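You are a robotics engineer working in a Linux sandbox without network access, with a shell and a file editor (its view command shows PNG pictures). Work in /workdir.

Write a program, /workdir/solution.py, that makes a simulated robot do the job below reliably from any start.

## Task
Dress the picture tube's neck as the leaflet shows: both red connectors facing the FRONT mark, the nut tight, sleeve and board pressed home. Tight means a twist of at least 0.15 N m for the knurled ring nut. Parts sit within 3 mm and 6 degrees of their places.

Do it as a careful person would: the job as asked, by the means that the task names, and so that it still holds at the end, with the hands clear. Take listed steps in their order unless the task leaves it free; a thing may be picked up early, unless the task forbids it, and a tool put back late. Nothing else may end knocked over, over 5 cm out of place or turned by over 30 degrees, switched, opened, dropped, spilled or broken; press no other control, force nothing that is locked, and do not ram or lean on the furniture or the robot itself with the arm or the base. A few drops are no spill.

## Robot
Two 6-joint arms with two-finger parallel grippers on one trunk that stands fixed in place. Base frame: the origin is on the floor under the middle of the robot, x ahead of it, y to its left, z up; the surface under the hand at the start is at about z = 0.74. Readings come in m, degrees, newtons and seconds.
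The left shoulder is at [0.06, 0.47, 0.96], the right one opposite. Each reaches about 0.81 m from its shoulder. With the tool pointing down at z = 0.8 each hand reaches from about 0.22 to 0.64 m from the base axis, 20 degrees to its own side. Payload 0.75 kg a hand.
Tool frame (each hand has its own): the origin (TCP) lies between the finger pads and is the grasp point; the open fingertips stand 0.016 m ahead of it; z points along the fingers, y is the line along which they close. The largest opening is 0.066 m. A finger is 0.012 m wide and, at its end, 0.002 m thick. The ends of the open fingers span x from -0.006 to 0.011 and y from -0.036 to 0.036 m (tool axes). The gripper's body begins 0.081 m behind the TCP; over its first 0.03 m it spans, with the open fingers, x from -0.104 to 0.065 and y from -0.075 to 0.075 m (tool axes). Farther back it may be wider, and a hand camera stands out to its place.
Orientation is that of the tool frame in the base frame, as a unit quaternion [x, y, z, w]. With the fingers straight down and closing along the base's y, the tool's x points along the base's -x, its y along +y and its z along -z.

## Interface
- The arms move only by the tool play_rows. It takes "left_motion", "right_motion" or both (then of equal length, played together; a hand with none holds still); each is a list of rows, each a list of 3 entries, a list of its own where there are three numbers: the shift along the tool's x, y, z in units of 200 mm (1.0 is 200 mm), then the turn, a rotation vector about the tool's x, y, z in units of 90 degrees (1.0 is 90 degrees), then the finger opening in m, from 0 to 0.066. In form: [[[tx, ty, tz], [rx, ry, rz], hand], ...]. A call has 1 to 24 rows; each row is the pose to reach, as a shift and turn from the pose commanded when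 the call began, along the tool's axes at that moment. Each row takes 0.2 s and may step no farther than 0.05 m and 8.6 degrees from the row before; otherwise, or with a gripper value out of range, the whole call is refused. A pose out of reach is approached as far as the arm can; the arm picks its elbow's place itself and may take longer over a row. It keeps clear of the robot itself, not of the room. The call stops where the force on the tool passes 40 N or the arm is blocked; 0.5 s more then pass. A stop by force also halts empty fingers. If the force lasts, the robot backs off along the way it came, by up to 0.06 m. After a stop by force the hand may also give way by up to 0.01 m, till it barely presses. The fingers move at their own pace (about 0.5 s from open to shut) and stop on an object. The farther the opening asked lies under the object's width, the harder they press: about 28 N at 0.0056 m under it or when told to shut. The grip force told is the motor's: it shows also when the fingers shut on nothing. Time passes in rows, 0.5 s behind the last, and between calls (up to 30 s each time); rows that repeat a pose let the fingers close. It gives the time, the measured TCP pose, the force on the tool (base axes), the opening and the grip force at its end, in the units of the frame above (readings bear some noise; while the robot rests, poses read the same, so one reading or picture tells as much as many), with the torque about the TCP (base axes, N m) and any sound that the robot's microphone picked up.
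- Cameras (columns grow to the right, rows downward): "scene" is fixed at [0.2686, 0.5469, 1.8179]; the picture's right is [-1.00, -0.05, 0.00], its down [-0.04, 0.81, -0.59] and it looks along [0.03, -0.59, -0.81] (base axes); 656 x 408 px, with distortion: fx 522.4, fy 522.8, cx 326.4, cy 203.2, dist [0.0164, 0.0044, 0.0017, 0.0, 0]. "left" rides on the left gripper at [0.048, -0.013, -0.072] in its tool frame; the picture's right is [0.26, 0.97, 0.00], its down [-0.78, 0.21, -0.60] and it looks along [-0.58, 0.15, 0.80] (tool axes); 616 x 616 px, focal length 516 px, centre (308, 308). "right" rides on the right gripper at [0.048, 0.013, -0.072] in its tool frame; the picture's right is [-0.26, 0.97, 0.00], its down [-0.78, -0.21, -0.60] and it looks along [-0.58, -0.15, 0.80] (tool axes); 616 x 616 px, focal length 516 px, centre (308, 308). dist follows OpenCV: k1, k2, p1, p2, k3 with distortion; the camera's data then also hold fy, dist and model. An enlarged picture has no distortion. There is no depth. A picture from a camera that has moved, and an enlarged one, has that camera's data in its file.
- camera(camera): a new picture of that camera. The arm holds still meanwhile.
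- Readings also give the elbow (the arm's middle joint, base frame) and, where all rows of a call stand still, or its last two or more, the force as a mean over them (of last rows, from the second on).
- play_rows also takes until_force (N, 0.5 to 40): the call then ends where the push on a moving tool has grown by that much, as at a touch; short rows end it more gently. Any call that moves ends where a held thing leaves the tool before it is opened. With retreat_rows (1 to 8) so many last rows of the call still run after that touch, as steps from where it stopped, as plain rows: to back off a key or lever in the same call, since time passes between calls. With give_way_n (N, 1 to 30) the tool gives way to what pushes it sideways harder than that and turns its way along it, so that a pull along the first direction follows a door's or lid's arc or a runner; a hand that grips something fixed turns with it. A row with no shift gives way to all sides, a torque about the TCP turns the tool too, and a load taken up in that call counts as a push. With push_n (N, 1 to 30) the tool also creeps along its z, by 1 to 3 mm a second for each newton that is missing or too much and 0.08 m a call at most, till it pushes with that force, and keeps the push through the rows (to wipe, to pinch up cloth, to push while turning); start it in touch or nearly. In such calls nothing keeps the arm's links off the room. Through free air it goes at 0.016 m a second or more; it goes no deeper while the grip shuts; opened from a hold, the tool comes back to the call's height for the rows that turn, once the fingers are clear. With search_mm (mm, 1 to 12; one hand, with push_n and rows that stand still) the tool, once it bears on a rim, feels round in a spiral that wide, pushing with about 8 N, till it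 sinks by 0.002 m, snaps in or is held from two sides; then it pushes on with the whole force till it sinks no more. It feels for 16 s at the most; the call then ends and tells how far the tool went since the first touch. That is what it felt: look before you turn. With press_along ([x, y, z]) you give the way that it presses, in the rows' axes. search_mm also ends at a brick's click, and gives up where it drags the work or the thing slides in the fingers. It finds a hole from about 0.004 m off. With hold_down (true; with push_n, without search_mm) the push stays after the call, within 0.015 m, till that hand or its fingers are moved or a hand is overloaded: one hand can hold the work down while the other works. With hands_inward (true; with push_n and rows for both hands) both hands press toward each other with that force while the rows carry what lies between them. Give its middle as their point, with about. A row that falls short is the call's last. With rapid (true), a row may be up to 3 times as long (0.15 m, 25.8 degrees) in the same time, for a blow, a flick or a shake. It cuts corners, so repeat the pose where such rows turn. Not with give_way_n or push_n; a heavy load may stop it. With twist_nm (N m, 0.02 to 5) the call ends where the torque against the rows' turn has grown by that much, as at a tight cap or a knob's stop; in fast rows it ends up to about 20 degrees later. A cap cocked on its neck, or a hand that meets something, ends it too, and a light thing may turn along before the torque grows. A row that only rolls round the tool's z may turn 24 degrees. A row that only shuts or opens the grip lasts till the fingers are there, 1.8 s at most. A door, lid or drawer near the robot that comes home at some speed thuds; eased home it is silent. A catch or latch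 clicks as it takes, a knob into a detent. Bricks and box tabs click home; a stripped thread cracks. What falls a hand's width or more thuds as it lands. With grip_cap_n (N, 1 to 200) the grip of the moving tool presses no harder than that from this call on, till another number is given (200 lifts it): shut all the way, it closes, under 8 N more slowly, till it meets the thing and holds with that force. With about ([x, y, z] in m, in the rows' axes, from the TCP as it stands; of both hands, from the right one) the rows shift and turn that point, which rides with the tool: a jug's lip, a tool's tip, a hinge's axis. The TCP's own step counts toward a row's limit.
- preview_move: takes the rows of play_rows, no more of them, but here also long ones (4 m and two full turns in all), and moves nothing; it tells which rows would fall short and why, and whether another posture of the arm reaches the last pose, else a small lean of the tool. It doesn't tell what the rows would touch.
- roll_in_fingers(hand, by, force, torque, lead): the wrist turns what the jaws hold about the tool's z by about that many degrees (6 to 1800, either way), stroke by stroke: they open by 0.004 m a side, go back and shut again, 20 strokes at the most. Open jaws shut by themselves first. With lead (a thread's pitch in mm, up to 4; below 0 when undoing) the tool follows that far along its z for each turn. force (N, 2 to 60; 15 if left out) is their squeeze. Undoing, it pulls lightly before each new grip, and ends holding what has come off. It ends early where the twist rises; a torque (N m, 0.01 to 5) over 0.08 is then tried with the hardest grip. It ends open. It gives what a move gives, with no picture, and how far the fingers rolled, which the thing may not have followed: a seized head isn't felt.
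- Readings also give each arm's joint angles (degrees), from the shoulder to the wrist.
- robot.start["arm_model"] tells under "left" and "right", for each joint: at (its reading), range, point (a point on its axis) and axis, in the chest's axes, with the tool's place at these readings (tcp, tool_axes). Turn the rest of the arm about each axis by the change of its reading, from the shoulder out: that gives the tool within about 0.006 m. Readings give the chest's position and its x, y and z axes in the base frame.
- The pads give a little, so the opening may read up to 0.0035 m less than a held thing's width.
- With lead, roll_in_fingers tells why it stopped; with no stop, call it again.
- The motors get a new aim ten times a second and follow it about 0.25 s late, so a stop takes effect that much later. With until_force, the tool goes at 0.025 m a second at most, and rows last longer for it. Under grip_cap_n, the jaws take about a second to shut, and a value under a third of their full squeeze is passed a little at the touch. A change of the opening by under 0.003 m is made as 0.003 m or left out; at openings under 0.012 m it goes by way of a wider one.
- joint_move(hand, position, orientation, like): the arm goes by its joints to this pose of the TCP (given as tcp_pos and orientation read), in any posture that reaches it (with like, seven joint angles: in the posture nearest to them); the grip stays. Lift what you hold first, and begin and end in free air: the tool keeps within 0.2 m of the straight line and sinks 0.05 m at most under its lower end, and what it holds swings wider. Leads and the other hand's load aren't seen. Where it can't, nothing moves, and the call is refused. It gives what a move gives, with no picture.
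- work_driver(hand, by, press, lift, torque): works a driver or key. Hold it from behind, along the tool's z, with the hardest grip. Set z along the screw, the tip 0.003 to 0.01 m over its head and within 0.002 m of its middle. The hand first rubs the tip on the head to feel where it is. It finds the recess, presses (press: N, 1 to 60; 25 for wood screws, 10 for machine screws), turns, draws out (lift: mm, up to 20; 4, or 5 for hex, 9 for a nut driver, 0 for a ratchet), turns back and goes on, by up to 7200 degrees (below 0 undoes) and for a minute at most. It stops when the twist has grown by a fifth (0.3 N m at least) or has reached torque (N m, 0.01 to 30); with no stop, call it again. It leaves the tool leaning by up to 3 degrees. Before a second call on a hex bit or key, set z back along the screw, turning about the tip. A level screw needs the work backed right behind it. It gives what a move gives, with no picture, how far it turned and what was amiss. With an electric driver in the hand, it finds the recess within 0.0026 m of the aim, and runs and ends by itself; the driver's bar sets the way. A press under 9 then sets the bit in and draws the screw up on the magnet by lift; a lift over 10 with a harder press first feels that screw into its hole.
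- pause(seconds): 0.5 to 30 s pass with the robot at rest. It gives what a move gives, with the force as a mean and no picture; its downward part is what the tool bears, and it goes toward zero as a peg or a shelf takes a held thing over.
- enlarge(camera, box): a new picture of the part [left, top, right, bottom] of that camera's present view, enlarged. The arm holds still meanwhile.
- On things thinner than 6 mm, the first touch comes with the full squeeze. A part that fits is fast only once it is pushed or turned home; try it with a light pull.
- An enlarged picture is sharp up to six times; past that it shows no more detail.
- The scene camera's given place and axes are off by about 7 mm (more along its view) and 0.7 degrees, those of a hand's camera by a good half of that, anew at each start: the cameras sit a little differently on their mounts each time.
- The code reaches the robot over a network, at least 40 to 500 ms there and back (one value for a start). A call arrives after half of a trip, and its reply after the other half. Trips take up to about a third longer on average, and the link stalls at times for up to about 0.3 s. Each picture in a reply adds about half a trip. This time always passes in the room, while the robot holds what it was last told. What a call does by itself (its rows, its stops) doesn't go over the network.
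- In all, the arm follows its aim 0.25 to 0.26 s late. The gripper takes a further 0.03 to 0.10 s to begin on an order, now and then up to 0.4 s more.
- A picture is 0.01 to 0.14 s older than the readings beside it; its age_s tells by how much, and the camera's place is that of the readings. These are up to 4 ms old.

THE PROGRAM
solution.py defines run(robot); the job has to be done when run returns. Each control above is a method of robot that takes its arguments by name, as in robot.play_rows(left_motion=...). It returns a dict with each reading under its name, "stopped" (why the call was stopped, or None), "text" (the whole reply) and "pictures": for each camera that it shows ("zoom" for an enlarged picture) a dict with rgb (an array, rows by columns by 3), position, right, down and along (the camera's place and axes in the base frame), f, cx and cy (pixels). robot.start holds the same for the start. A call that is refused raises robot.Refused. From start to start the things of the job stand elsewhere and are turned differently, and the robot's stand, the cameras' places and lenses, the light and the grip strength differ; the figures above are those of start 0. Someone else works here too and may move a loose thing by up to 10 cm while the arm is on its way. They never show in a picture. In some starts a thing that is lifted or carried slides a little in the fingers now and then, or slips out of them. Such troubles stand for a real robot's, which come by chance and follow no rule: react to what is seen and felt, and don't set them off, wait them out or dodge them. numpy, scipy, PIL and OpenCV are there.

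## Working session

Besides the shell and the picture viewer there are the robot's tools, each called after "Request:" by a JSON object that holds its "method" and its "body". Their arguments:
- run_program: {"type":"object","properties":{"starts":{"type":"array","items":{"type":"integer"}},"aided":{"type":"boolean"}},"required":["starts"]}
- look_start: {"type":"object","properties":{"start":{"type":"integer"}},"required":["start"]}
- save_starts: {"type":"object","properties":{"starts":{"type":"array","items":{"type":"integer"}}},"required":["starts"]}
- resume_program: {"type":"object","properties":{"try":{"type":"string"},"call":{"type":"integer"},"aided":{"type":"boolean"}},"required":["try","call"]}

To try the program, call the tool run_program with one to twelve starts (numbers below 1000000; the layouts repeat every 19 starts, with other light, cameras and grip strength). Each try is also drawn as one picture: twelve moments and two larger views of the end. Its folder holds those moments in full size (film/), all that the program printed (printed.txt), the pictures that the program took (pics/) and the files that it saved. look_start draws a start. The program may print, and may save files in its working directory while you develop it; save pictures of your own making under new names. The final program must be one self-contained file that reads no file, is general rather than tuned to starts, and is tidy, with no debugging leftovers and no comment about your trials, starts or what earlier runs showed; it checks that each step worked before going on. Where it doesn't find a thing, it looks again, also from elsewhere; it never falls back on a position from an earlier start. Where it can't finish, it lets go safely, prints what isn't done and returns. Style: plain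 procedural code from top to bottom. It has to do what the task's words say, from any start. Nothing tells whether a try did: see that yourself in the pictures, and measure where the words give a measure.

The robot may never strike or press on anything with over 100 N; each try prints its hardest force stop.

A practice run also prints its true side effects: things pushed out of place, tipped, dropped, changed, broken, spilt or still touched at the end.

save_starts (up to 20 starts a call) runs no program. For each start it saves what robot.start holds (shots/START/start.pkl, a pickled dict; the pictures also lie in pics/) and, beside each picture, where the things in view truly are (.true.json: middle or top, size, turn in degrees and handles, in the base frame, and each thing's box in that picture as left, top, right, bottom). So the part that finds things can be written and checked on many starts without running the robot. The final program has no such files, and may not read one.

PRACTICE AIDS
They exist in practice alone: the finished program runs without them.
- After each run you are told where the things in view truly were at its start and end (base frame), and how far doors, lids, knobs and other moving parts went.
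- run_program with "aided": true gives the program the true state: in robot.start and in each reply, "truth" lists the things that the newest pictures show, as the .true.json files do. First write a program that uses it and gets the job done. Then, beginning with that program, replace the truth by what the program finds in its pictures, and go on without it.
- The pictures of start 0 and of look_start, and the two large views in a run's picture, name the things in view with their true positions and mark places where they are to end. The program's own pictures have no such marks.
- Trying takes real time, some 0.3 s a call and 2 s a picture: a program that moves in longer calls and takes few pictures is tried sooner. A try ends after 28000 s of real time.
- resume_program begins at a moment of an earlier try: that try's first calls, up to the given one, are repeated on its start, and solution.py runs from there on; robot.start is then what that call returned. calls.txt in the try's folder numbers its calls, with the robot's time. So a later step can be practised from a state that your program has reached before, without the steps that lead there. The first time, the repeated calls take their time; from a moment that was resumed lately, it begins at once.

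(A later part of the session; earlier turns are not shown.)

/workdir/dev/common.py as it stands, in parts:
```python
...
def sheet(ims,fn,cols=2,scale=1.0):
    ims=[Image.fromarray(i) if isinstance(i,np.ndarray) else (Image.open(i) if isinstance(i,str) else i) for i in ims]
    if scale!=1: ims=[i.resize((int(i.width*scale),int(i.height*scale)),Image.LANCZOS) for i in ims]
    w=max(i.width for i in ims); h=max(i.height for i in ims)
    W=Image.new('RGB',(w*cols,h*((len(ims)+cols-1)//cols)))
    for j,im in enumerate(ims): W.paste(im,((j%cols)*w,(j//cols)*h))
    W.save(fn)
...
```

View /workdir/pics/a.png

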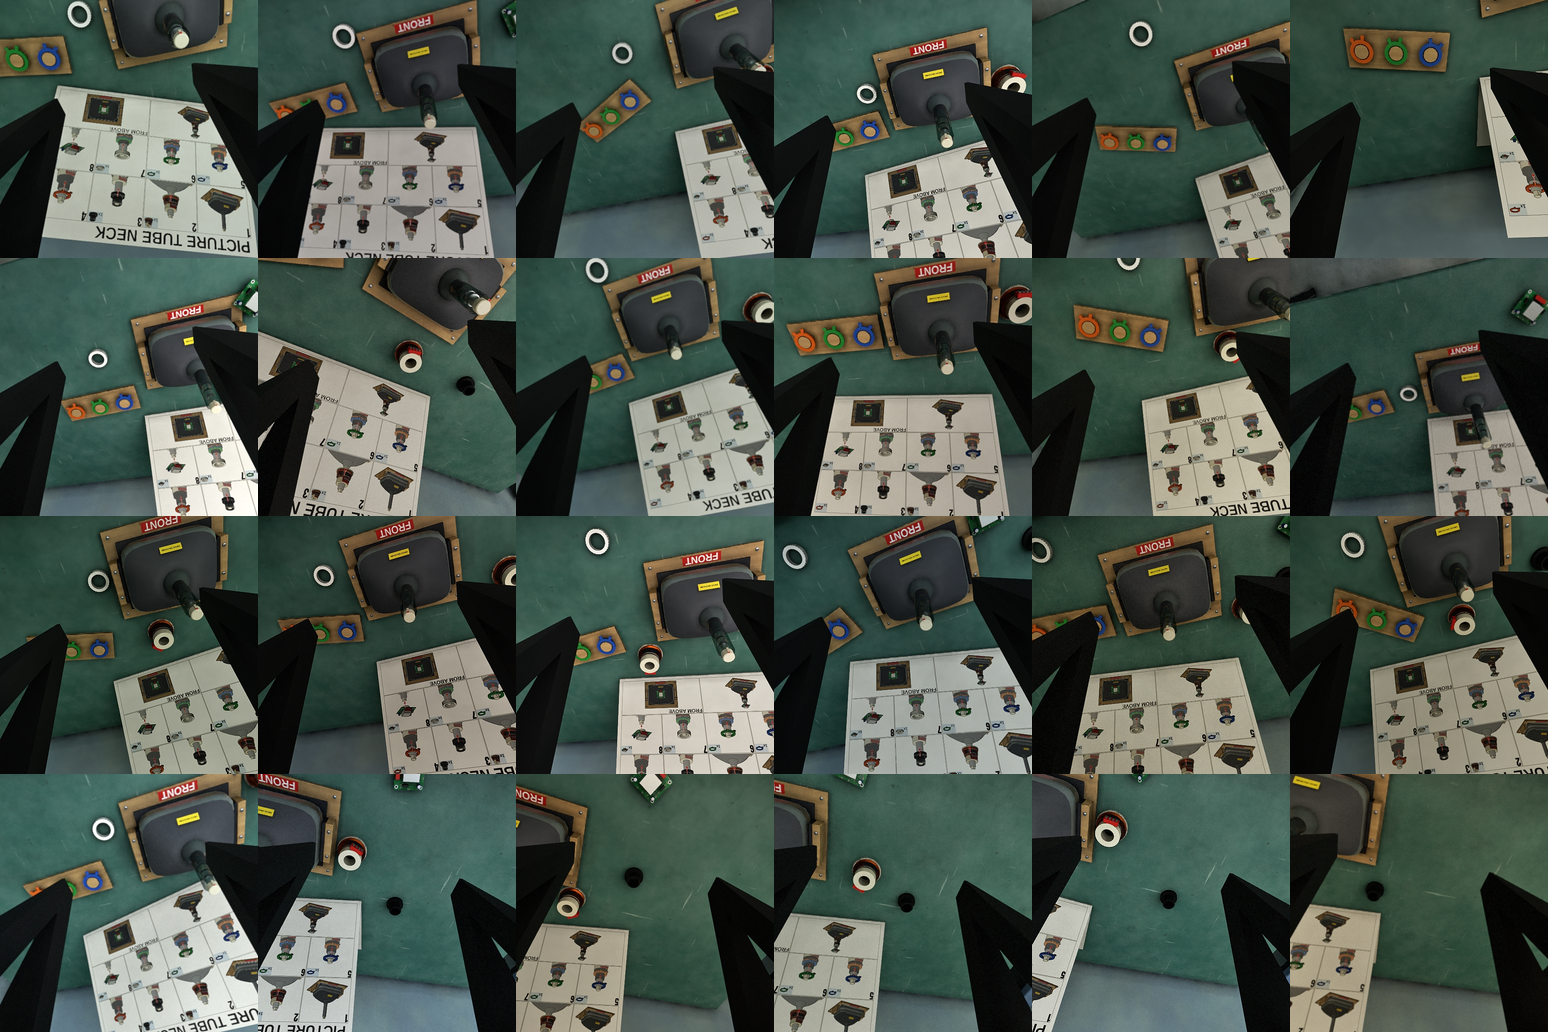

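```bash
cd /workdir; ls -la . dev runs | head -100; wc -l dev/*.py
```

```text
.:
total 32
drwxr-xr-x  7 agent agent 4096 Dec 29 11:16 .
drwxr-xr-x 22 root  root  4096 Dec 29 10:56 ..
drwxr-xr-x  3 agent agent 4096 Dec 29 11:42 dev
drwxr-xr-x  2 agent agent 4096 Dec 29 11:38 pics
drwxr-xr-x 12 agent agent 4096 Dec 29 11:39 runs
drwxr-xr-x 21 agent agent 4096 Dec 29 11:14 shots
-rw-r--r--  1 agent agent  852 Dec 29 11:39 solution.py
drwxr-xr-x  3 agent agent 4096 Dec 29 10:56 start0

dev:
total 96
drwxr-xr-x 3 agent agent 4096 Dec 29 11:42 .
drwxr-xr-x 7 agent agent 4096 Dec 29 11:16 ..
drwxr-xr-x 2 agent agent 4096 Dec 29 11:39 __pycache__
-rw-r--r-- 1 agent agent 1492 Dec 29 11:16 common.py
-rw-r--r-- 1 agent agent 2817 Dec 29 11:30 core0.py
-rw-r--r-- 1 agent agent 1276 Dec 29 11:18 e1.py
-rw-r--r-- 1 agent agent  964 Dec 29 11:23 e2.py
-rw-r--r-- 1 agent agent 2825 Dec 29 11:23 explib.py
-rw-r--r-- 1 agent agent  805 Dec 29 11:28 kin.py
-rw-r--r-- 1 agent agent 1961 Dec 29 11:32 meas.py
-rw-r--r-- 1 agent agent 5132 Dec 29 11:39 mot0.py
-rw-r--r-- 1 agent agent 4768 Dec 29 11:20 sfm.py
-rw-r--r-- 1 agent agent  716 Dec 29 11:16 t1.py
-rw-r--r-- 1 agent agent  494 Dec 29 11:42 t10.py
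-rw-r--r-- 1 agent agent  926 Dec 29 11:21 t2.py
-rw-r--r-- 1 agent agent 1576 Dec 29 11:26 t3.py
-rw-r--r-- 1 agent agent 2745 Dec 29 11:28 t4.py
-rw-r--r-- 1 agent agent  693 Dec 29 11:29 t5.py
-rw-r--r-- 1 agent agent 3815 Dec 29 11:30 t6.py
-rw-r--r-- 1 agent agent 1264 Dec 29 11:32 t7.py
-rw-r--r-- 1 agent agent  519 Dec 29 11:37 t8.py
-rw-r--r-- 1 agent agent  689 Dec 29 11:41 t9.py

runs:
total 48
drwxr-xr-x 12 agent agent 4096 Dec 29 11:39 .
drwxr-xr-x  7 agent agent 4096 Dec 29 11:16 ..
drwxr-xr-x  3 agent agent 4096 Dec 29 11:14 002_start1
drwxr-xr-x  4 agent agent 4096 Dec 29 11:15 003_start1
drwxr-xr-x  4 agent agent 4096 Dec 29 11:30 004_start2
drwxr-xr-x  4 agent agent 4096 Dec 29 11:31 005_start12
drwxr-xr-x  4 agent agent 4096 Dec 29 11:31 005_start14
drwxr-xr-x  4 agent agent 4096 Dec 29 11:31 005_start16
drwxr-xr-x  4 agent agent 4096 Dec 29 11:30 005_start3
drwxr-xr-x  4 agent agent 4096 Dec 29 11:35 006_start16
drwxr-xr-x  4 agent agent 4096 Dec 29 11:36 007_start16
drwxr-xr-x  4 agent agent 4096 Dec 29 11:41 008_start14
   29 dev/common.py
   70 dev/core0.py
   20 dev/e1.py
   16 dev/e2.py
   43 dev/explib.py
   15 dev/kin.py
   35 dev/meas.py
   96 dev/mot0.py
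   89 dev/sfm.py
   15 dev/t1.py
    7 dev/t10.py
   18 dev/t2.py
   32 dev/t3.py
   45 dev/t4.py
   11 dev/t5.py
   63 dev/t6.py
   22 dev/t7.py
   11 dev/t8.py
    8 dev/t9.py
  645 total
```

```bash
cd /workdir/dev; cat core0.py mot0.py common.py
```

```text
import itertools
import cv2
import numpy as np
from scipy.linalg import block_diag
from scipy.spatial.transform import Rotation

UP = np.array([0.0, 0.0, 1.0])
ARMS = {}

def turn(vector):
    return Rotation.from_rotvec(vector).as_matrix()

def turn_of(matrix):
    return Rotation.from_matrix(matrix).as_rotvec()

def rz(a):
    c, s = np.cos(a), np.sin(a)
    return np.array([[c, -s, 0], [s, c, 0], [0, 0, 1.0]])

def ry(a):
    c, s = np.cos(a), np.sin(a)
    return np.array([[c, 0, s], [0, 1.0, 0], [-s, 0, c]])

def nearest_turn(matrix):
    u, _, v = np.linalg.svd(matrix)
    return u @ v

def make_arm(start, hand):
    model = start['arm_model'][hand]
    points = np.array(model['point'])
    side = 1.0 if hand == 'right' else -1.0
    mount = np.array([[-0.2560 * side, -0.7755, -0.5771], [0.9667, -0.2055 * side, -0.1527 * side], [0, -0.5969, 0.8023]])
    return dict(shoulder=points[1] + np.round(start['chest position'], 3),
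                upper=np.linalg.norm(points[3] - points[1]), fore=np.linalg.norm(points[5] - points[3]),
                hand=np.linalg.norm(model['tcp'] - points[5]),
                eye=np.array([0.0483, 0.01285 * side, -0.072]), gaze=nearest_turn(mount), error=np.zeros(15))

def forward(arm, q):
    waist = rz(q[0])
    upper = waist @ ry(q[1])
    fore = upper @ ry(q[2])
    rolled = fore @ rz(q[3])
    tool = rolled @ ry(q[4]) @ rz(q[5])
    elbow = arm['shoulder'] + arm['upper'] * upper[:, 2]
    wrist = elbow + arm['fore'] * fore[:, 2]
    axes = np.array([UP, waist[:, 1], waist[:, 1], fore[:, 2], rolled[:, 1], tool[:, 2]])
    pivots = np.array([arm['shoulder'], arm['shoulder'], elbow, wrist, wrist, wrist])
    return wrist + arm['hand'] * tool[:, 2], tool, axes, pivots

def inverse(arm, p, R):
    w = p - arm['hand'] * R[:, 2] - arm['shoulder']
    a, b, d = arm['upper'], arm['fore'], np.linalg.norm(w)
    waist = np.arctan2(w[1], w[0])
    elbow = np.arccos(np.clip((d * d - a * a - b * b) / (2 * a * b), -1, 1))
    shoulder = np.arctan2(np.hypot(w[0], w[1]), w[2]) - np.arctan2(b * np.sin(elbow), a + b * np.cos(elbow))
    M = (rz(waist) @ ry(shoulder + elbow)).T @ R
    return np.array([waist, shoulder, elbow, np.arctan2(M[1, 2], M[0, 2]), np.arccos(np.clip(M[2, 2], -1, 1)), np.arctan2(M[2, 1], -M[2, 0])])

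def picture_joints(arm, pic):
    R = nearest_turn(np.stack([pic['right'], pic['down'], pic['along']], 1)) @ arm['gaze'].T
    return inverse(arm, np.array(pic['position']) - R @ arm['eye'], R)

def camera_pose(arm, q):
    e = arm['error']
    p, R, axes, pivots = forward(arm, q + e[:6])
    C = p + R @ (arm['eye'] + e[6:9])
    J = np.zeros((6, 15))
    J[:3, :6], J[3:, :6] = np.cross(axes, C - pivots).T, axes.T
    J[:3, 6:9], J[3:, 9:12], J[:3, 12:] = R, R, np.eye(3)
    return C + e[12:], R @ turn(e[9:12]) @ arm['gaze'], J
from core0 import *
import pickle
np.set_printoptions(precision=2,suppress=True,linewidth=170)
S={}; LOG=[]; G={}
def note(r,tag=''):
    for k,v in r.items():
        if k!='pictures': S[k]=v
    LOG.append((tag,{k:v for k,v in r.items() if k!='pictures'},{c:{a:b for a,b in p.items() if a!='rgb'} for c,p in r.get('pictures',{}).items()}))
    for h,arm in ARMS.items():
        if h+'_tcp_pos' in r:
            arm['read']=(np.array(r[h+'_tcp_pos']),Rotation.from_quat(r[h+'_orientation']).as_matrix())
    return r
def save(): pickle.dump(LOG,open('log.pkl','wb'))
def begin(robot,kba=None):
    G['robot']=robot
    st=robot.start if 'arm_model' in robot.start else pickle.load(open('/workdir/shots/0/start.pkl','rb'))
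    for h in('left','right'):
        ARMS[h]=make_arm(st,h); ARMS[h]['grip']=0.066
        if kba: ARMS[h]['error']=pickle.load(open(kba,'rb'))[0][h]['error']
    note(robot.start,'start')
    for h in ARMS: ARMS[h]['aim']=ARMS[h]['read']
def shifted(arm,p,R,sign): return forward(arm,inverse(arm,p,R)+sign*arm['error'][:6])[:2]
def where(h): return shifted(ARMS[h],*ARMS[h]['read'],1)
def ori(heading,tilt=0): return rz(np.radians(heading))@ry(np.radians(180-tilt))
def within_reach(arm,p,R,limit=0.597):
    for _ in range(60):
        w=p-arm['hand']*R[:,2]-arm['shoulder']
        if np.linalg.norm(w)<=limit: break
        a=np.cross(R[:,2],w); R=turn(a/np.linalg.norm(a)*0.02)@R
    return R
def play(h,poses,grips=None,**kw):
    arm=ARMS[h]
    for k in range(0,len(poses),24):
        p0,R0=arm['aim']; part=poses[k:k+24]
        rows=[[(R0.T@(p-p0)/0.2).tolist(),(turn_of(R0.T@R)/(np.pi/2)).tolist(),float(arm['grip'] if grips is None else grips[k+i])] for i,(p,R) in enumerate(part)]
        r=note(G['robot'].play_rows(**{h+'_motion':rows},**kw),'play')
        arm['aim']=part[-1]
        if r['stopped'] or 'push_n' in kw or 'give_way_n' in kw:
            arm['aim']=arm['read']
        if r['stopped']: print('  stopped:',r['stopped']); break
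    return r
def line(arm,a,b,step):
    qa,qb=inverse(arm,a[0],within_reach(arm,*a)),inverse(arm,b[0],within_reach(arm,*b))
    yaw=(qb[0]-qa[0])-(qb[5]-qa[5])
    w=turn_of(rz(-yaw)@b[1]@a[1].T)
    n=int(max(1,np.ceil(np.linalg.norm(b[0]-a[0])/step),np.ceil((abs(yaw)+np.linalg.norm(w))/0.11)))
    return [(a[0]+(b[0]-a[0])*k/n,rz(yaw*k/n)@turn(w*k/n)@a[1]) for k in range(1,n+1)]
def move(h,p,R=None,step=0.03,hold=1,fine=False,**kw):
    arm=ARMS[h]; p=np.array(p,float)
    a=where(h) if fine else shifted(arm,*arm['aim'],1)
    if R is None: R=a[1]
    P=[shifted(arm,x,within_reach(arm,x,Q),-1) for x,Q in line(arm,a,(p,R),step)]
    if fine:
        dp=arm['aim'][0]-arm['read'][0]; dR=arm['aim'][1]@arm['read'][1].T
        P=[(x+dp,dR@Q) for x,Q in P]
    out=[]; last=arm['aim']
    for x,Q in P:
        w=turn_of(Q@last[1].T); n=int(max(1,np.ceil(np.linalg.norm(w)/0.14),np.ceil(np.linalg.norm(x-last[0])/0.048)))
        out+=[(last[0]+(x-last[0])*k/n,turn(w*k/n)@last[1]) for k in range(1,n+1)]; last=(x,Q)
    return play(h,out+[out[-1]]*hold,**kw)
def settle(h,p,R,tol=0.0005,hop=0.012,tries=5):
    arm=ARMS[h]; p=np.array(p,float)
    goal=shifted(arm,p,R,-1); aim=(goal[0]-[0,0,0.003],goal[1])
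    for k in range(tries):
        q=inverse(arm,aim[0]+[0,0,hop],aim[1])+np.radians([0.6,0,0,0.9,0,0.8])
        a=forward(arm,q)[:2]
        play(h,[a,a,(aim[0]+[0,0,hop/2],aim[1]),aim,aim])
        e=goal[0]-arm['read'][0]; w=turn_of(goal[1]@arm['read'][1].T)
        print('  settle',e*1000,np.degrees(w))
        if np.hypot(*e[:2])<tol and abs(e[2])<0.0015 and np.linalg.norm(w)<0.008: break
        aim=(aim[0]+e,turn(w)@aim[1])
def grip(h,width,**kw):
    arm=ARMS[h]; arm['grip']=width
    r=play(h,[arm['aim']]*3,**kw)
    print('  grip',width,r[h+'_opening'],r[h+'_gripper_force'])
    return r
def truepic(h,p):
    C,R,_=camera_pose(ARMS[h],picture_joints(ARMS[h],p)); return C,R
def shot(h): return note(G['robot'].camera(camera=h),'pic')['pictures'][h]
def zoom(h,X,r):
    arm=ARMS[h]; C,R,_=camera_pose(arm,inverse(arm,*arm['read'])); q=(np.array(X)-C)@R
    u=q[:2]/q[2]*516.1+308; s=min(308,max(52,r/q[2]*516.1)); u=np.clip(u,s,616-s)
    return note(G['robot'].enlarge(camera=h,box=[int(u[0]-s),int(u[1]-s),int(u[0]-s)+int(2*s),int(u[1]-s)+int(2*s)]),'zoom')['pictures']['zoom']
def szoom(X,r):
    p=G['robot'].start['pictures']['scene'] if 'scene' in G['robot'].start.get('pictures',{}) else G['scene']
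    q=(np.array(X)-p['position'])@np.stack([p['right'],p['down'],p['along']],1); u=q[:2]/q[2]*p['f']+[p['cx'],p['cy']]; s=max(34,r/q[2]*p['f'])
    return note(G['robot'].enlarge(camera='scene',box=[int(u[0]-s*1.6),int(u[1]-s),int(u[0]+s*1.6),int(u[1]+s)]),'szoom')
def truth(name): return [t for t in S['truth'] if t['name']==name][0]
def dirv(a): return np.array([np.cos(np.radians(a)),np.sin(np.radians(a)),0])
def goto(h,p,R,z=1.04):
    c=where(h)
    if c[0][2]<z-0.01: move(h,[*c[0][:2],z],hold=0)
    move(h,[p[0],p[1],max(z,p[2])],R,hold=0); return move(h,p,R)
def lookfrom(h,X,heading,tilt,dist):
    R=ori(heading,tilt); arm=ARMS[h]
    return np.array(X)-R@(arm['eye']+arm['gaze'][:,2]*dist),R
import json, pickle, numpy as np, cv2
from PIL import Image
def load_pic(base):
    d=json.load(open(base+'.json'))
    for k in ('position','right','down','along'): d[k]=np.array(d[k],float)
    d['rgb']=np.array(Image.open(base+'.png').convert('RGB'))
    return d
def camR(p):
    R=np.stack([p['right'],p['down'],p['along']],1); u,_,v=np.linalg.svd(R); return u@v
def K(p): return np.array([[p['f'],0,p['cx']],[0,p.get('fy',p['f']),p['cy']],[0,0,1.]])
def ray(p,uv):
    uv=np.array(uv,float).reshape(-1,1,2)
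    n=cv2.undistortPoints(uv,K(p),np.array(p.get('dist',[0]*5),float)).reshape(-1,2)
    d=np.c_[n,np.ones(len(n))]@camR(p).T
    return d
def onplane(p,uv,z):
    d=ray(p,uv); t=(z-p['position'][2])/d[:,2]
    return p['position']+d*t[:,None]
def proj(p,X):
    X=np.array(X,float).reshape(-1,3); c=(X-p['position'])@camR(p)
    return cv2.projectPoints(c,np.zeros(3),np.zeros(3),K(p),np.array(p.get('dist',[0]*5),float))[0].reshape(-1,2)
def sheet(ims,fn,cols=2,scale=1.0):
    ims=[Image.fromarray(i) if isinstance(i,np.ndarray) else (Image.open(i) if isinstance(i,str) else i) for i in ims]
    if scale!=1: ims=[i.resize((int(i.width*scale),int(i.height*scale)),Image.LANCZOS) for i in ims]
    w=max(i.width for i in ims); h=max(i.height for i in ims)
    W=Image.new('RGB',(w*cols,h*((len(ims)+cols-1)//cols)))
    for j,im in enumerate(ims): W.paste(im,((j%cols)*w,(j//cols)*h))
    W.save(fn)
def start(i): return pickle.load(open(f'/workdir/shots/{i}/start.pkl','rb'))
```

```bash
cd /workdir/dev; cat sfm.py t3.py t6.py meas.py explib.py; cat ../solution.py
```

```text
from common import *
import glob, itertools
from scipy.spatial.transform import Rotation as Rot
from scipy.optimize import least_squares
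from scipy.sparse import lil_matrix
sift=cv2.SIFT_create(3000,contrastThreshold=0.02,enable_precise_upscale=True)
def feats(p):
    g=cv2.cvtColor(p['rgb'],cv2.COLOR_RGB2GRAY)
    k,d=sift.detectAndCompute(g,None)
    uv=np.array([a.pt for a in k])+0.5
    d=np.sqrt(d/d.sum(1,keepdims=True))
    return uv,d.astype(np.float32)
def tracks(P):
    F=[feats(p) for p in P]
    par={}
    def find(a):
        while par.setdefault(a,a)!=a: a=par[a]
        return a
    bf=cv2.BFMatcher()
    for i,j in itertools.combinations(range(len(P)),2):
        m=bf.knnMatch(F[i][1],F[j][1],k=2)
        m=[a for a,b in m if a.distance<0.75*b.distance]
        m=[a for a in m if np.linalg.norm(F[i][0][a.queryIdx]-F[j][0][a.trainIdx])>2]
        if len(m)<15: continue
        a=F[i][0][[x.queryIdx for x in m]]; b=F[j][0][[x.trainIdx for x in m]]
        na=(a-[P[i]['cx'],P[i]['cy']])/P[i]['f']; nb=(b-[P[j]['cx'],P[j]['cy']])/P[j]['f']
        E,inl=cv2.findEssentialMat(na,nb,np.eye(3),cv2.RANSAC,0.999,1.0/516)
        if inl is None or inl.sum()<14: continue
        for x,ok in zip(m,inl.ravel()):
            if ok: par[find((i,x.queryIdx))]=find((j,x.trainIdx))
    T={}
    for a in list(par): T.setdefault(find(a),[]).append(a)
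    out=[]
    for t in T.values():
        if len(t)>=3 and len({i for i,_ in t})==len(t): out.append([(i,F[i][0][k]) for i,k in t])
    return out
def tri(Rs,Cs,P,t):
    A=np.zeros((3,3)); b=np.zeros(3)
    for i,uv in t:
        d=Rs[i]@np.array([(uv[0]-P[i]['cx'])/P[i]['f'],(uv[1]-P[i]['cy'])/P[i]['f'],1]); d/=np.linalg.norm(d)
        M=np.eye(3)-np.outer(d,d); A+=M; b+=M@Cs[i]
    return np.linalg.solve(A+1e-9*np.eye(3),b), np.linalg.eigvalsh(A)[0]
def ba(P,T,sp=0.01,sr=0.1,iters=30,verbose=True):
    R0=np.array([camR(p) for p in P]); C0=np.array([p['position'] for p in P]); n=len(P)
    Rs=R0.copy(); Cs=C0.copy()
    for rnd,(gate,c) in enumerate([(40,8),(8,2),(2.5,0.5),(1.2,0.3)]):
        X=[];obs=[]
        for t in T:
            x,e=tri(Rs,Cs,P,t)
            if e<0.01 or x[2]<0.6 or x[2]>1.1: continue
            o=[]
            for i,uv in t:
                q=(x-Cs[i])@Rs[i]
                if q[2]>0.03 and np.linalg.norm(q[:2]/q[2]*P[i]['f']+[P[i]['cx'],P[i]['cy']]-uv)<gate: o.append((i,len(X),*uv))
            if len(o)>=3: X.append(x); obs+=o
        X=np.array(X); obs=np.array(obs); ci=obs[:,0].astype(int); pi=obs[:,1].astype(int)
        f=np.array([p['f'] for p in P])[ci]; nuv=(obs[:,2:]-np.array([[p['cx'],p['cy']] for p in P])[ci])/f[:,None]
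        for it in range(iters):
            d=X[pi]-Cs[ci]; q=np.einsum('ni,nij->nj',d,Rs[ci]); r=(q[:,:2]/q[:,2:]-nuv)*f[:,None]
            w=1/(1+(r**2).sum(1)/c**2)/0.3**2
            Jq=np.zeros((len(q),2,3)); Jq[:,0,0]=Jq[:,1,1]=1/q[:,2]; Jq[:,:,2]=-q[:,:2]/q[:,2:]**2; Jq*=f[:,None,None]
            Jx=np.einsum('nab,ncb->nac',Jq,Rs[ci])
            Jc=np.concatenate([-Jx,np.cross(Jx,d[:,None,:])],2)
            U=np.zeros((n,6,6)); V=np.zeros((len(X),3,3)); W=np.zeros((n,6,len(X),3)); gc=np.zeros((n,6)); gx=np.zeros((len(X),3))
            np.add.at(U,ci,np.einsum('n,nai,naj->nij',w,Jc,Jc)); np.add.at(V,pi,np.einsum('n,nai,naj->nij',w,Jx,Jx))
            W[ci,:,pi,:]=np.einsum('n,nai,naj->nij',w,Jc,Jx)
            np.add.at(gc,ci,np.einsum('n,nai,na->ni',w,Jc,r)); np.add.at(gx,pi,np.einsum('n,nai,na->ni',w,Jx,r))
            pw=np.array([1/sp**2]*3+[1/sr**2]*3)
            e=np.c_[Cs-C0,Rot.from_matrix(Rs@R0.transpose(0,2,1)).as_rotvec()]
            U+=np.diag(pw); gc+=pw*e
            Vi=np.linalg.inv(V+1e-3*np.eye(3)); Wm=W.reshape(n*6,len(X),3); WV=np.einsum('api,pij->apj',Wm,Vi).reshape(n*6,-1); Wm=Wm.reshape(n*6,-1)
            import scipy.linalg as sl
            Sm=sl.block_diag(*U)-WV@Wm.T
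            dc=-np.linalg.solve(Sm,gc.ravel()-WV@gx.ravel())
            dx=-np.einsum('pij,pj->pi',Vi,gx+(Wm.T@dc).reshape(-1,3)); dc=dc.reshape(n,6)
            X=X+dx; Cs=Cs+dc[:,:3]; Rs=Rot.from_rotvec(dc[:,3:]).as_matrix()@Rs
            if np.abs(dc).max()<1e-6: break
        if verbose: print(rnd,len(X),len(obs),np.median(np.linalg.norm(r,axis=1)))
    return Rs,Cs,X,np.bincount(ci,minlength=n),obs
if __name__=='__main__':
    import sys
    fs=sorted(glob.glob(sys.argv[1]+'/pics/0*_right.png'))[1:]
    P=[load_pic(f[:-4]) for f in fs]
    T=tracks(P); print(len(T))
    Rs,Cs,X,cnt,obs=ba(P,T)
    for p,R,C,c in zip(P,Rs,Cs,cnt):
        print(c,np.round((C-p['position'])*1000,1),np.round(Rot.from_matrix(R@camR(p).T).as_rotvec(degrees=True),2))
    pickle.dump((fs,Rs,Cs,X,obs),open(sys.argv[1]+'/sfm.pkl','wb'))
    print(np.histogram(X[:,2],np.arange(0.70,0.80,0.004)))
from sfm import *
import sys
def logpics(run):
    L=pickle.load(open(run+'/log.pkl','rb'))
    fs=sorted(f[:-4] for f in glob.glob(run+'/pics/*.png') if '/000_' not in f)
    st={}; out=[]; k=0
    for tag,r,pics in L:
        st.update(r)
        if tag=='start': continue
        for c,p in pics.items():
            q=load_pic(fs[k]); k+=1; q['cam']=c; q['state']=dict(st); q['file']=fs[k-1]; q['tag']=tag; out.append(q)
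    return out
if __name__=='__main__':
  for run in sys.argv[1:]:
    P=[p for p in logpics(run) if p['cam'] in('left','right')]
    T=tracks(P)
    Rs,Cs,X,cnt,obs=ba(P,T,verbose=False)
    col=np.zeros((len(X),3))
    for i,p,u,v in obs: col[int(p)]=P[int(i)]['rgb'][int(v),int(u)]
    Y=X[(col[:,1]>col[:,0]*1.15)&(X[:,2]<0.77)]
    best=None; rng=np.random.default_rng(0)
    for k in range(2000):
        a=Y[rng.choice(len(Y),3,replace=False)]; n=np.cross(a[1]-a[0],a[2]-a[0]); n/=np.linalg.norm(n)+1e-12
        inl=np.abs((Y-a[0])@n)<0.001
        if abs(n[2])>0.9 and (best is None or inl.sum()>best.sum()): best=inl
    Z=Y[best]; c=Z.mean(0); n=np.linalg.svd(Z-c)[2][2]; n*=np.sign(n[2]); print(run,best.sum(),c,np.degrees(n[:2]))
    A=Rot.from_rotvec(np.cross(n,[0,0,1])).as_matrix()
    tf=lambda x:(x-c)@A.T+[c[0],c[1],0.74]
    X=tf(X); Cs=tf(Cs); Rs=A@Rs
    for p,R,C,c_ in zip(P,Rs,Cs,cnt):
        print(p['cam'],c_,np.round((C-p['position'])*1000,1),np.round(Rot.from_matrix(R@camR(p).T).as_rotvec(degrees=True),2))
    pickle.dump(([{k:v for k,v in p.items() if k!='rgb'} for p in P],Rs,Cs,X,obs,cnt),open(run+'/sfm.pkl','wb'))
from t3 import *
from core0 import *
np.set_printoptions(precision=2,suppress=True,linewidth=170)
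def kba(arms,P,T,base=0.005,verbose=False):
    hs=['right','left']; n=len(P)
    sig=np.r_[np.radians([1,1,1,4,4,4]),[0.003]*3,np.radians([0.4]*3),[base]*3]
    prior=np.r_[1/sig**2,1/sig**2,np.tile([1/0.0002**2]*3+[1/np.radians(0.03)**2]*3,n)]
    Q=[picture_joints(arms[p['cam']],p) for p in P]
    x=np.zeros(30+6*n)
    def poses():
        Cs=[];Rs=[];G=np.zeros((6*n,30+6*n)); G[:,30:]=np.eye(6*n)
        for k,h in enumerate(hs): arms[h]['error']=x[15*k:15*k+15].copy()
        for i,p in enumerate(P):
            C,R,J=camera_pose(arms[p['cam']],Q[i]); k=hs.index(p['cam']); G[6*i:6*i+6,15*k:15*k+15]=J
            e=x[30+6*i:36+6*i]; Cs.append(C+e[:3]); Rs.append(turn(e[3:])@R)
        return np.array(Cs),np.array(Rs),G
    Cs,Rs,G=poses()
    for rnd,(gate,c) in enumerate([(80,15),(15,3),(3,0.6),(1.2,0.3)]):
        X=[];obs=[]
        for t in T:
            xx,e=tri(Rs,Cs,P,t)
            if e<0.01 or xx[2]<0.6 or xx[2]>1.1: continue
            o=[]
            for i,uv in t:
                q=(xx-Cs[i])@Rs[i]
                if q[2]>0.03 and np.linalg.norm(q[:2]/q[2]*P[i]['f']+[P[i]['cx'],P[i]['cy']]-uv)<gate: o.append((i,len(X),*uv))
            if len(o)>=3: X.append(xx); obs+=o
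        X=np.array(X); obs=np.array(obs); ci=obs[:,0].astype(int); pi=obs[:,1].astype(int)
        f=np.array([p['f'] for p in P])[ci]; nuv=(obs[:,2:]-np.array([[p['cx'],p['cy']] for p in P])[ci])/f[:,None]
        for it in range(10):
            d=X[pi]-Cs[ci]; q=np.einsum('ni,nij->nj',d,Rs[ci]); r=(q[:,:2]/q[:,2:]-nuv)*f[:,None]
            w=1/(1+(r**2).sum(1)/c**2)/c**2
            Jq=np.zeros((len(q),2,3)); Jq[:,0,0]=Jq[:,1,1]=1/q[:,2]; Jq[:,:,2]=-q[:,:2]/q[:,2:]**2; Jq*=f[:,None,None]
            Jx=np.einsum('nab,ncb->nac',Jq,Rs[ci])
            Jc=np.concatenate([-Jx,np.cross(Jx,d[:,None,:])],2)
            U=np.zeros((n,6,6)); V=np.zeros((len(X),3,3)); W=np.zeros((n,6,len(X),3)); gc=np.zeros((n,6)); gx=np.zeros((len(X),3))
            np.add.at(U,ci,np.einsum('n,nai,naj->nij',w,Jc,Jc)); np.add.at(V,pi,np.einsum('n,nai,naj->nij',w,Jx,Jx))
            W[ci,:,pi,:]=np.einsum('n,nai,naj->nij',w,Jc,Jx)
            np.add.at(gc,ci,np.einsum('n,nai,na->ni',w,Jc,r)); np.add.at(gx,pi,np.einsum('n,nai,na->ni',w,Jx,r))
            Vi=np.linalg.inv(V+1e-3*np.eye(3)); Wm=W.reshape(n*6,len(X),3); WV=np.einsum('api,pij->apj',Wm,Vi).reshape(n*6,-1); Wm=Wm.reshape(n*6,-1)
            Sm=block_diag(*U)-WV@Wm.T; H=G.T@Sm@G+np.diag(prior)
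            dx=-np.linalg.solve(H,G.T@(gc.ravel()-WV@gx.ravel())+prior*x)
            X=X-np.einsum('pij,pj->pi',Vi,gx+(Wm.T@(G@dx)).reshape(-1,3)); x+=dx; Cs,Rs,G=poses()
    sd=np.sqrt(np.diag(np.linalg.inv(H)))[:30]
    return Cs,Rs,X,obs,x,sd,np.median(np.linalg.norm(r,axis=1))
SC=np.r_[[180/np.pi]*6,[1000]*3,[180/np.pi]*3,[1000]*3]
if __name__=='__main__':
  import os
  for run in ['004_start2','005_start3','005_start12','005_start14','005_start16']:
    run='../runs/'+run
    P=[p for p in logpics(run) if p['cam'] in('left','right')]
    if not os.path.exists(run+'/tr.pkl'): pickle.dump(tracks(P),open(run+'/tr.pkl','wb'))
    T=pickle.load(open(run+'/tr.pkl','rb'))
    arms={h:make_arm(P[0]['state'],h) for h in('left','right')}
    for base in (0.00001,0.01):
        Cs,Rs,X,obs,x,sd,med=kba(arms,P,T,base)
        col=np.zeros((len(X),3))
        for i,p,u,v in obs: col[int(p)]=P[int(i)]['rgb'][int(v),int(u)]
        Y=X[(col[:,1]>col[:,0]*1.15)&(X[:,2]<0.77)]
        print(run,base,len(X),med,'table %.4f'%np.median(Y[:,2]),'eps',x[30:].reshape(-1,6).std(0)*np.r_[[1000]*3,[57.3]*3])
        print(x[:15]*SC); print(x[15:30]*SC)
    print('sd',sd[:15]*SC)
    pickle.dump((arms,[p['file'] for p in P],Cs,Rs,X),open(run+'/kba.pkl','wb'))
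from t3 import *
from core0 import *
np.set_printoptions(precision=4,suppress=True,linewidth=170)
def truepics(run,arms=None):
    if arms is None: arms=pickle.load(open(run+'/kba.pkl','rb'))[0]
    out=[]
    for p in logpics(run):
        h=p['cam']
        if h=='scene': continue
        if h=='zoom':
            h=min(arms,key=lambda k:np.linalg.norm(p['position']-p['state'][k+'_tcp_pos']))
            if np.linalg.norm(p['position']-p['state'][h+'_tcp_pos'])>0.12: continue
        C,R,_=camera_pose(arms[h],picture_joints(arms[h],p))
        q=dict(p); q['position']=C; q['right'],q['down'],q['along']=R.T; q['hand']=h; out.append(q)
    return out
def plane(p,o,ex,ey,w,hh,res,gamma=1):
    a=np.arange(-w/2,w/2,res)+res/2; b=np.arange(hh/2,-hh/2,-res)-res/2
    A,B=np.meshgrid(a,b); X=np.array(o)+A[...,None]*np.array(ex)+B[...,None]*np.array(ey)
    q=(X-p['position'])@camR(p); uv=(q[...,:2]/q[...,2:]*p['f']+[p['cx']-0.5,p['cy']-0.5]).astype(np.float32)
    im=cv2.remap(p['rgb'],uv[...,0],uv[...,1],cv2.INTER_CUBIC)
    if gamma!=1: im=(255*(im/255)**gamma).astype(np.uint8)
    return im
def grid(im,w,hh,res,step,o2=0):
    im=im.copy(); H,W=im.shape[:2]
    for k in range(-int(w/2/step),int(w/2/step)+1):
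        x=int(round(W/2+k*step/res)); ov=im.copy(); cv2.line(ov,(x,0),(x,H),(255,0,255),1); im=cv2.addWeighted(ov,0.35,im,0.65,0); cv2.putText(im,'%g'%round(k*step*1000,1),(x+2,12),0,0.4,(255,255,0),1)
    for k in range(-int(hh/2/step),int(hh/2/step)+1):
        y=int(round(H/2-k*step/res)); ov=im.copy(); cv2.line(ov,(0,y),(W,y),(255,0,255),1); im=cv2.addWeighted(ov,0.35,im,0.65,0); cv2.putText(im,'%g'%round((k*step+o2)*1000,1),(2,y-2),0,0.4,(255,255,0),1)
    return im
def triang(obs):
    A=np.zeros((3,3)); b=np.zeros(3)
    for p,uv in obs:
        d=ray(p,uv)[0]; d/=np.linalg.norm(d); M=np.eye(3)-np.outer(d,d); A+=M; b+=M@p['position']
    x=np.linalg.solve(A,b)
    return x,[np.round(proj(p,x)[0]-uv,1) for p,uv in obs]
import numpy as np, pickle
from scipy.spatial.transform import Rotation as Rot
DOWN=np.diag([-1.,1,-1])
LOG=[]
S={}
def note(r,tag=''):
    for k,v in r.items():
        if k not in('pictures',): S[k]=v
    LOG.append((tag,{k:v for k,v in r.items() if k!='pictures'},{c:{a:b for a,b in p.items() if a!='rgb'} for c,p in r.get('pictures',{}).items()}))
    return r
def pose(h): return np.array(S[h+'_tcp_pos']),Rot.from_quat(S[h+'_orientation']).as_matrix()
def ori(yaw,tilt=0):
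    return Rot.from_euler('z',yaw,degrees=True).as_matrix()@Rot.from_euler('y',-tilt,degrees=True).as_matrix()@DOWN
OPEN={'left':0.066,'right':0.066}
def move(robot,h,p,R=None,step=0.04,hold=0,tag='move',**kw):
    p0,R0=pose(h)
    if R is None: R=R0
    d=R0.T@(np.array(p)-p0); w=Rot.from_matrix(R0.T@R).as_rotvec(degrees=True)
    n=int(max(1,np.ceil(np.linalg.norm(d)/step),np.ceil(np.linalg.norm(w)/8)))
    rows=[[list(d*k/n/0.2),list(w*k/n/90),OPEN[h]] for k in list(range(1,n+1))+[n]*hold]
    return note(robot.play_rows(**{h+'_motion':rows},**kw),tag)
def rel(robot,h,d,w=(0,0,0),n=1,hold=0,tag='rel',**kw):
    p0,R0=pose(h)
    d=R0.T@np.array(d,float); w=R0.T@np.array(w,float)
    rows=[[list(d*k/n/0.2),list(w*k/n/90),OPEN[h]] for k in list(range(1,n+1))+[n]*hold]
    return note(robot.play_rows(**{h+'_motion':rows},**kw),tag)
def save(): pickle.dump(LOG,open('log.pkl','wb'))
TUBES={(0.333,-0.36):(0.352,-0.225),(0.317,-0.191):(0.43,-0.043),(0.383,-0.359):(0.412,-0.172),(0.394,-0.205):(0.406,-0.061),(0.3,-0.16):(0.477,-0.001),(0.288,-0.362):(0.352,-0.15),(0.437,-0.211):(0.457,-0.005),(0.232,-0.221):(0.381,-0.194),(0.289,-0.265):(0.406,-0.139),(0.269,-0.279):(0.423,-0.194),(0.268,-0.266):(0.339,-0.065),(0.523,-0.206):(0.501,-0.076),(0.351,-0.147):(0.339,-0.01),(0.322,-0.274):(0.37,-0.112),(0.267,-0.242):(0.41,-0.056),(0.244,-0.316):(0.341,-0.132),(0.235,-0.318):(0.355,-0.105),(0.3,-0.328):(0.361,-0.165),(0.356,-0.161):(0.41,-0.016)}
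def truth(name):
    return [t for t in S['truth'] if t['name']==name][0]
def tube():
    n=np.array(truth('knurled ring nut')['centre'][:2])
    return np.array(TUBES[min(TUBES,key=lambda k:np.linalg.norm(n-k))])
SH={'left':np.array([0.06,0.47,0.96]),'right':np.array([0.06,-0.47,0.96])}
def reach(h,p,R): return np.linalg.norm(np.array(p)-0.2*R[:,2]-SH[h])
def zoom(robot,h,X,r):
    p=note(robot.camera(camera=h),'pic')['pictures'][h]
    R=np.stack([p['right'],p['down'],p['along']],1); q=(np.array(X)-p['position'])@R
    u=q[:2]/q[2]*p['f']+[p['cx'],p['cy']]; s=max(52,r/q[2]*p['f'])
    u=np.clip(u,s,616-s)
    return note(robot.enlarge(camera=h,box=[int(u[0]-s),int(u[1]-s),int(u[0]-s)+int(2*s),int(u[1]-s)+int(2*s)]),'zoom')
def az(h,p): return np.degrees(np.arctan2(p[1]-SH[h][1],p[0]-SH[h][0]))
def dirv(a): return np.array([np.cos(np.radians(a)),np.sin(np.radians(a)),0])
import sys
sys.path.insert(0,'/workdir/dev')
from mot0 import *
def run(robot):
    begin(robot,'/workdir/runs/005_start14/kba.pkl')
    C={t['name']:np.array(t['centre']) for t in S['truth']}
    move('left',[0.3,0.4,1.1],ori(0))
    for n,h,views in (('knurled ring nut','right',[(20,0),(-30,20),(-80,30)]),('six-pole ring','right',[(0,-20),(0,0),(10,30)]),('deflection yoke','right',[(30,0),(70,30),(100,30)]),('magnet sleeve','left',[(-30,0),(-30,35),(20,20)]),('neck board','left',[(-35,-30),(-35,10),(-100,30),(-125,30)])):
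        if n=='magnet sleeve': goto('right',[0.3,-0.35,1.1],ori(0))
        for k,(a,t) in enumerate(views):
            p,R=lookfrom(h,C[n],a,t,0.19)
            if n=='deflection yoke' and k==0: p,R=lookfrom(h,C[n],60,-10,0.19)
            goto(h,p,R,0.97 if k else 1.04); zoom(h,C[n],0.04)
    save(); print('\n'*2500)
```

View /workdir/start0/pics/000_scene.png

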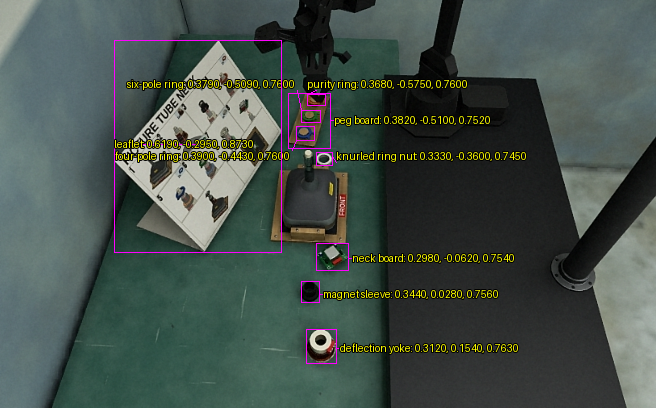

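```bash
cd /workdir; ls pics runs/008_start14 runs/008_start14/pics; cd dev; python -c "
from common import *
import glob
fs=sorted(glob.glob('../runs/008_start14/pics/*zoom*.png'))
print(len(fs))
sheet(fs,'../pics/z14.png',4,0.55)
"; cat ../shots/14/pics/000_scene.true.json | head -c 3000
```

```text
pics:
a.png
b.png
sc0.png
sc12.png
sc18.png
sc6.png
top0.png
top1.png
z0.png
z12.png
z4.png
z8.png

runs/008_start14:
calls.txt
film
film.png
log.pkl
pics
printed.txt
solution.py

runs/008_start14/pics:
000_left.json
000_left.png
000_right.json
000_right.png
000_scene.json
000_scene.png
005_zoom.json
005_zoom.png
010_zoom.json
010_zoom.png
015_zoom.json
015_zoom.png
021_zoom.json
021_zoom.png
026_zoom.json
026_zoom.png
032_zoom.json
032_zoom.png
039_zoom.json
039_zoom.png
044_zoom.json
044_zoom.png
049_zoom.json
049_zoom.png
058_zoom.json
058_zoom.png
066_zoom.json
066_zoom.png
073_zoom.json
073_zoom.png
079_zoom.json
079_zoom.png
084_zoom.json
084_zoom.png
089_zoom.json
089_zoom.png
093_zoom.json
093_zoom.png
16
{"time_s": 0.0, "things": [{"name": "deflection yoke", "centre": [0.536, -0.193, 0.763], "size": [0.062, 0.062, 0.047], "yaw": 84.0, "tilt": 0, "foot_top_z": [0.74, 0.787], "box": [269, 194, 295, 221]}, {"name": "purity ring", "centre": [0.502, -0.419, 0.76], "size": [0.044, 0.051, 0.004], "yaw": -66.0, "tilt": 0, "foot_top_z": [0.758, 0.762], "box": [309, 155, 326, 165]}, {"name": "four-pole ring", "centre": [0.481, -0.287, 0.76], "size": [0.044, 0.051, 0.004], "yaw": -101.0, "tilt": 0, "foot_top_z": [0.758, 0.762], "box": [303, 182, 322, 194]}, {"name": "six-pole ring", "centre": [0.492, -0.354, 0.76], "size": [0.044, 0.051, 0.004], "yaw": -76.0, "tilt": 0, "foot_top_z": [0.758, 0.762], "box": [305, 169, 324, 179]}, {"name": "magnet sleeve", "centre": [0.523, 0.198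, 0.756], "size": [0.042, 0.042, 0.032], "yaw": 30.0, "tilt": 0, "foot_top_z": [0.74, 0.772], "box": [215, 329, 238, 355]}, {"name": "knurled ring nut", "centre": [0.267, -0.242, 0.745], "size": [0.041, 0.041, 0.011], "yaw": -120.0, "tilt": 0, "foot_top_z": [0.74, 0.751], "box": [380, 209, 397, 223]}, {"name": "neck board", "centre": [0.3, 0.175, 0.754], "size": [0.056, 0.05, 0.028], "yaw": -125.0, "tilt": 0, "foot_top_z": [0.74, 0.768], "box": [322, 338, 362, 375]}]}
```

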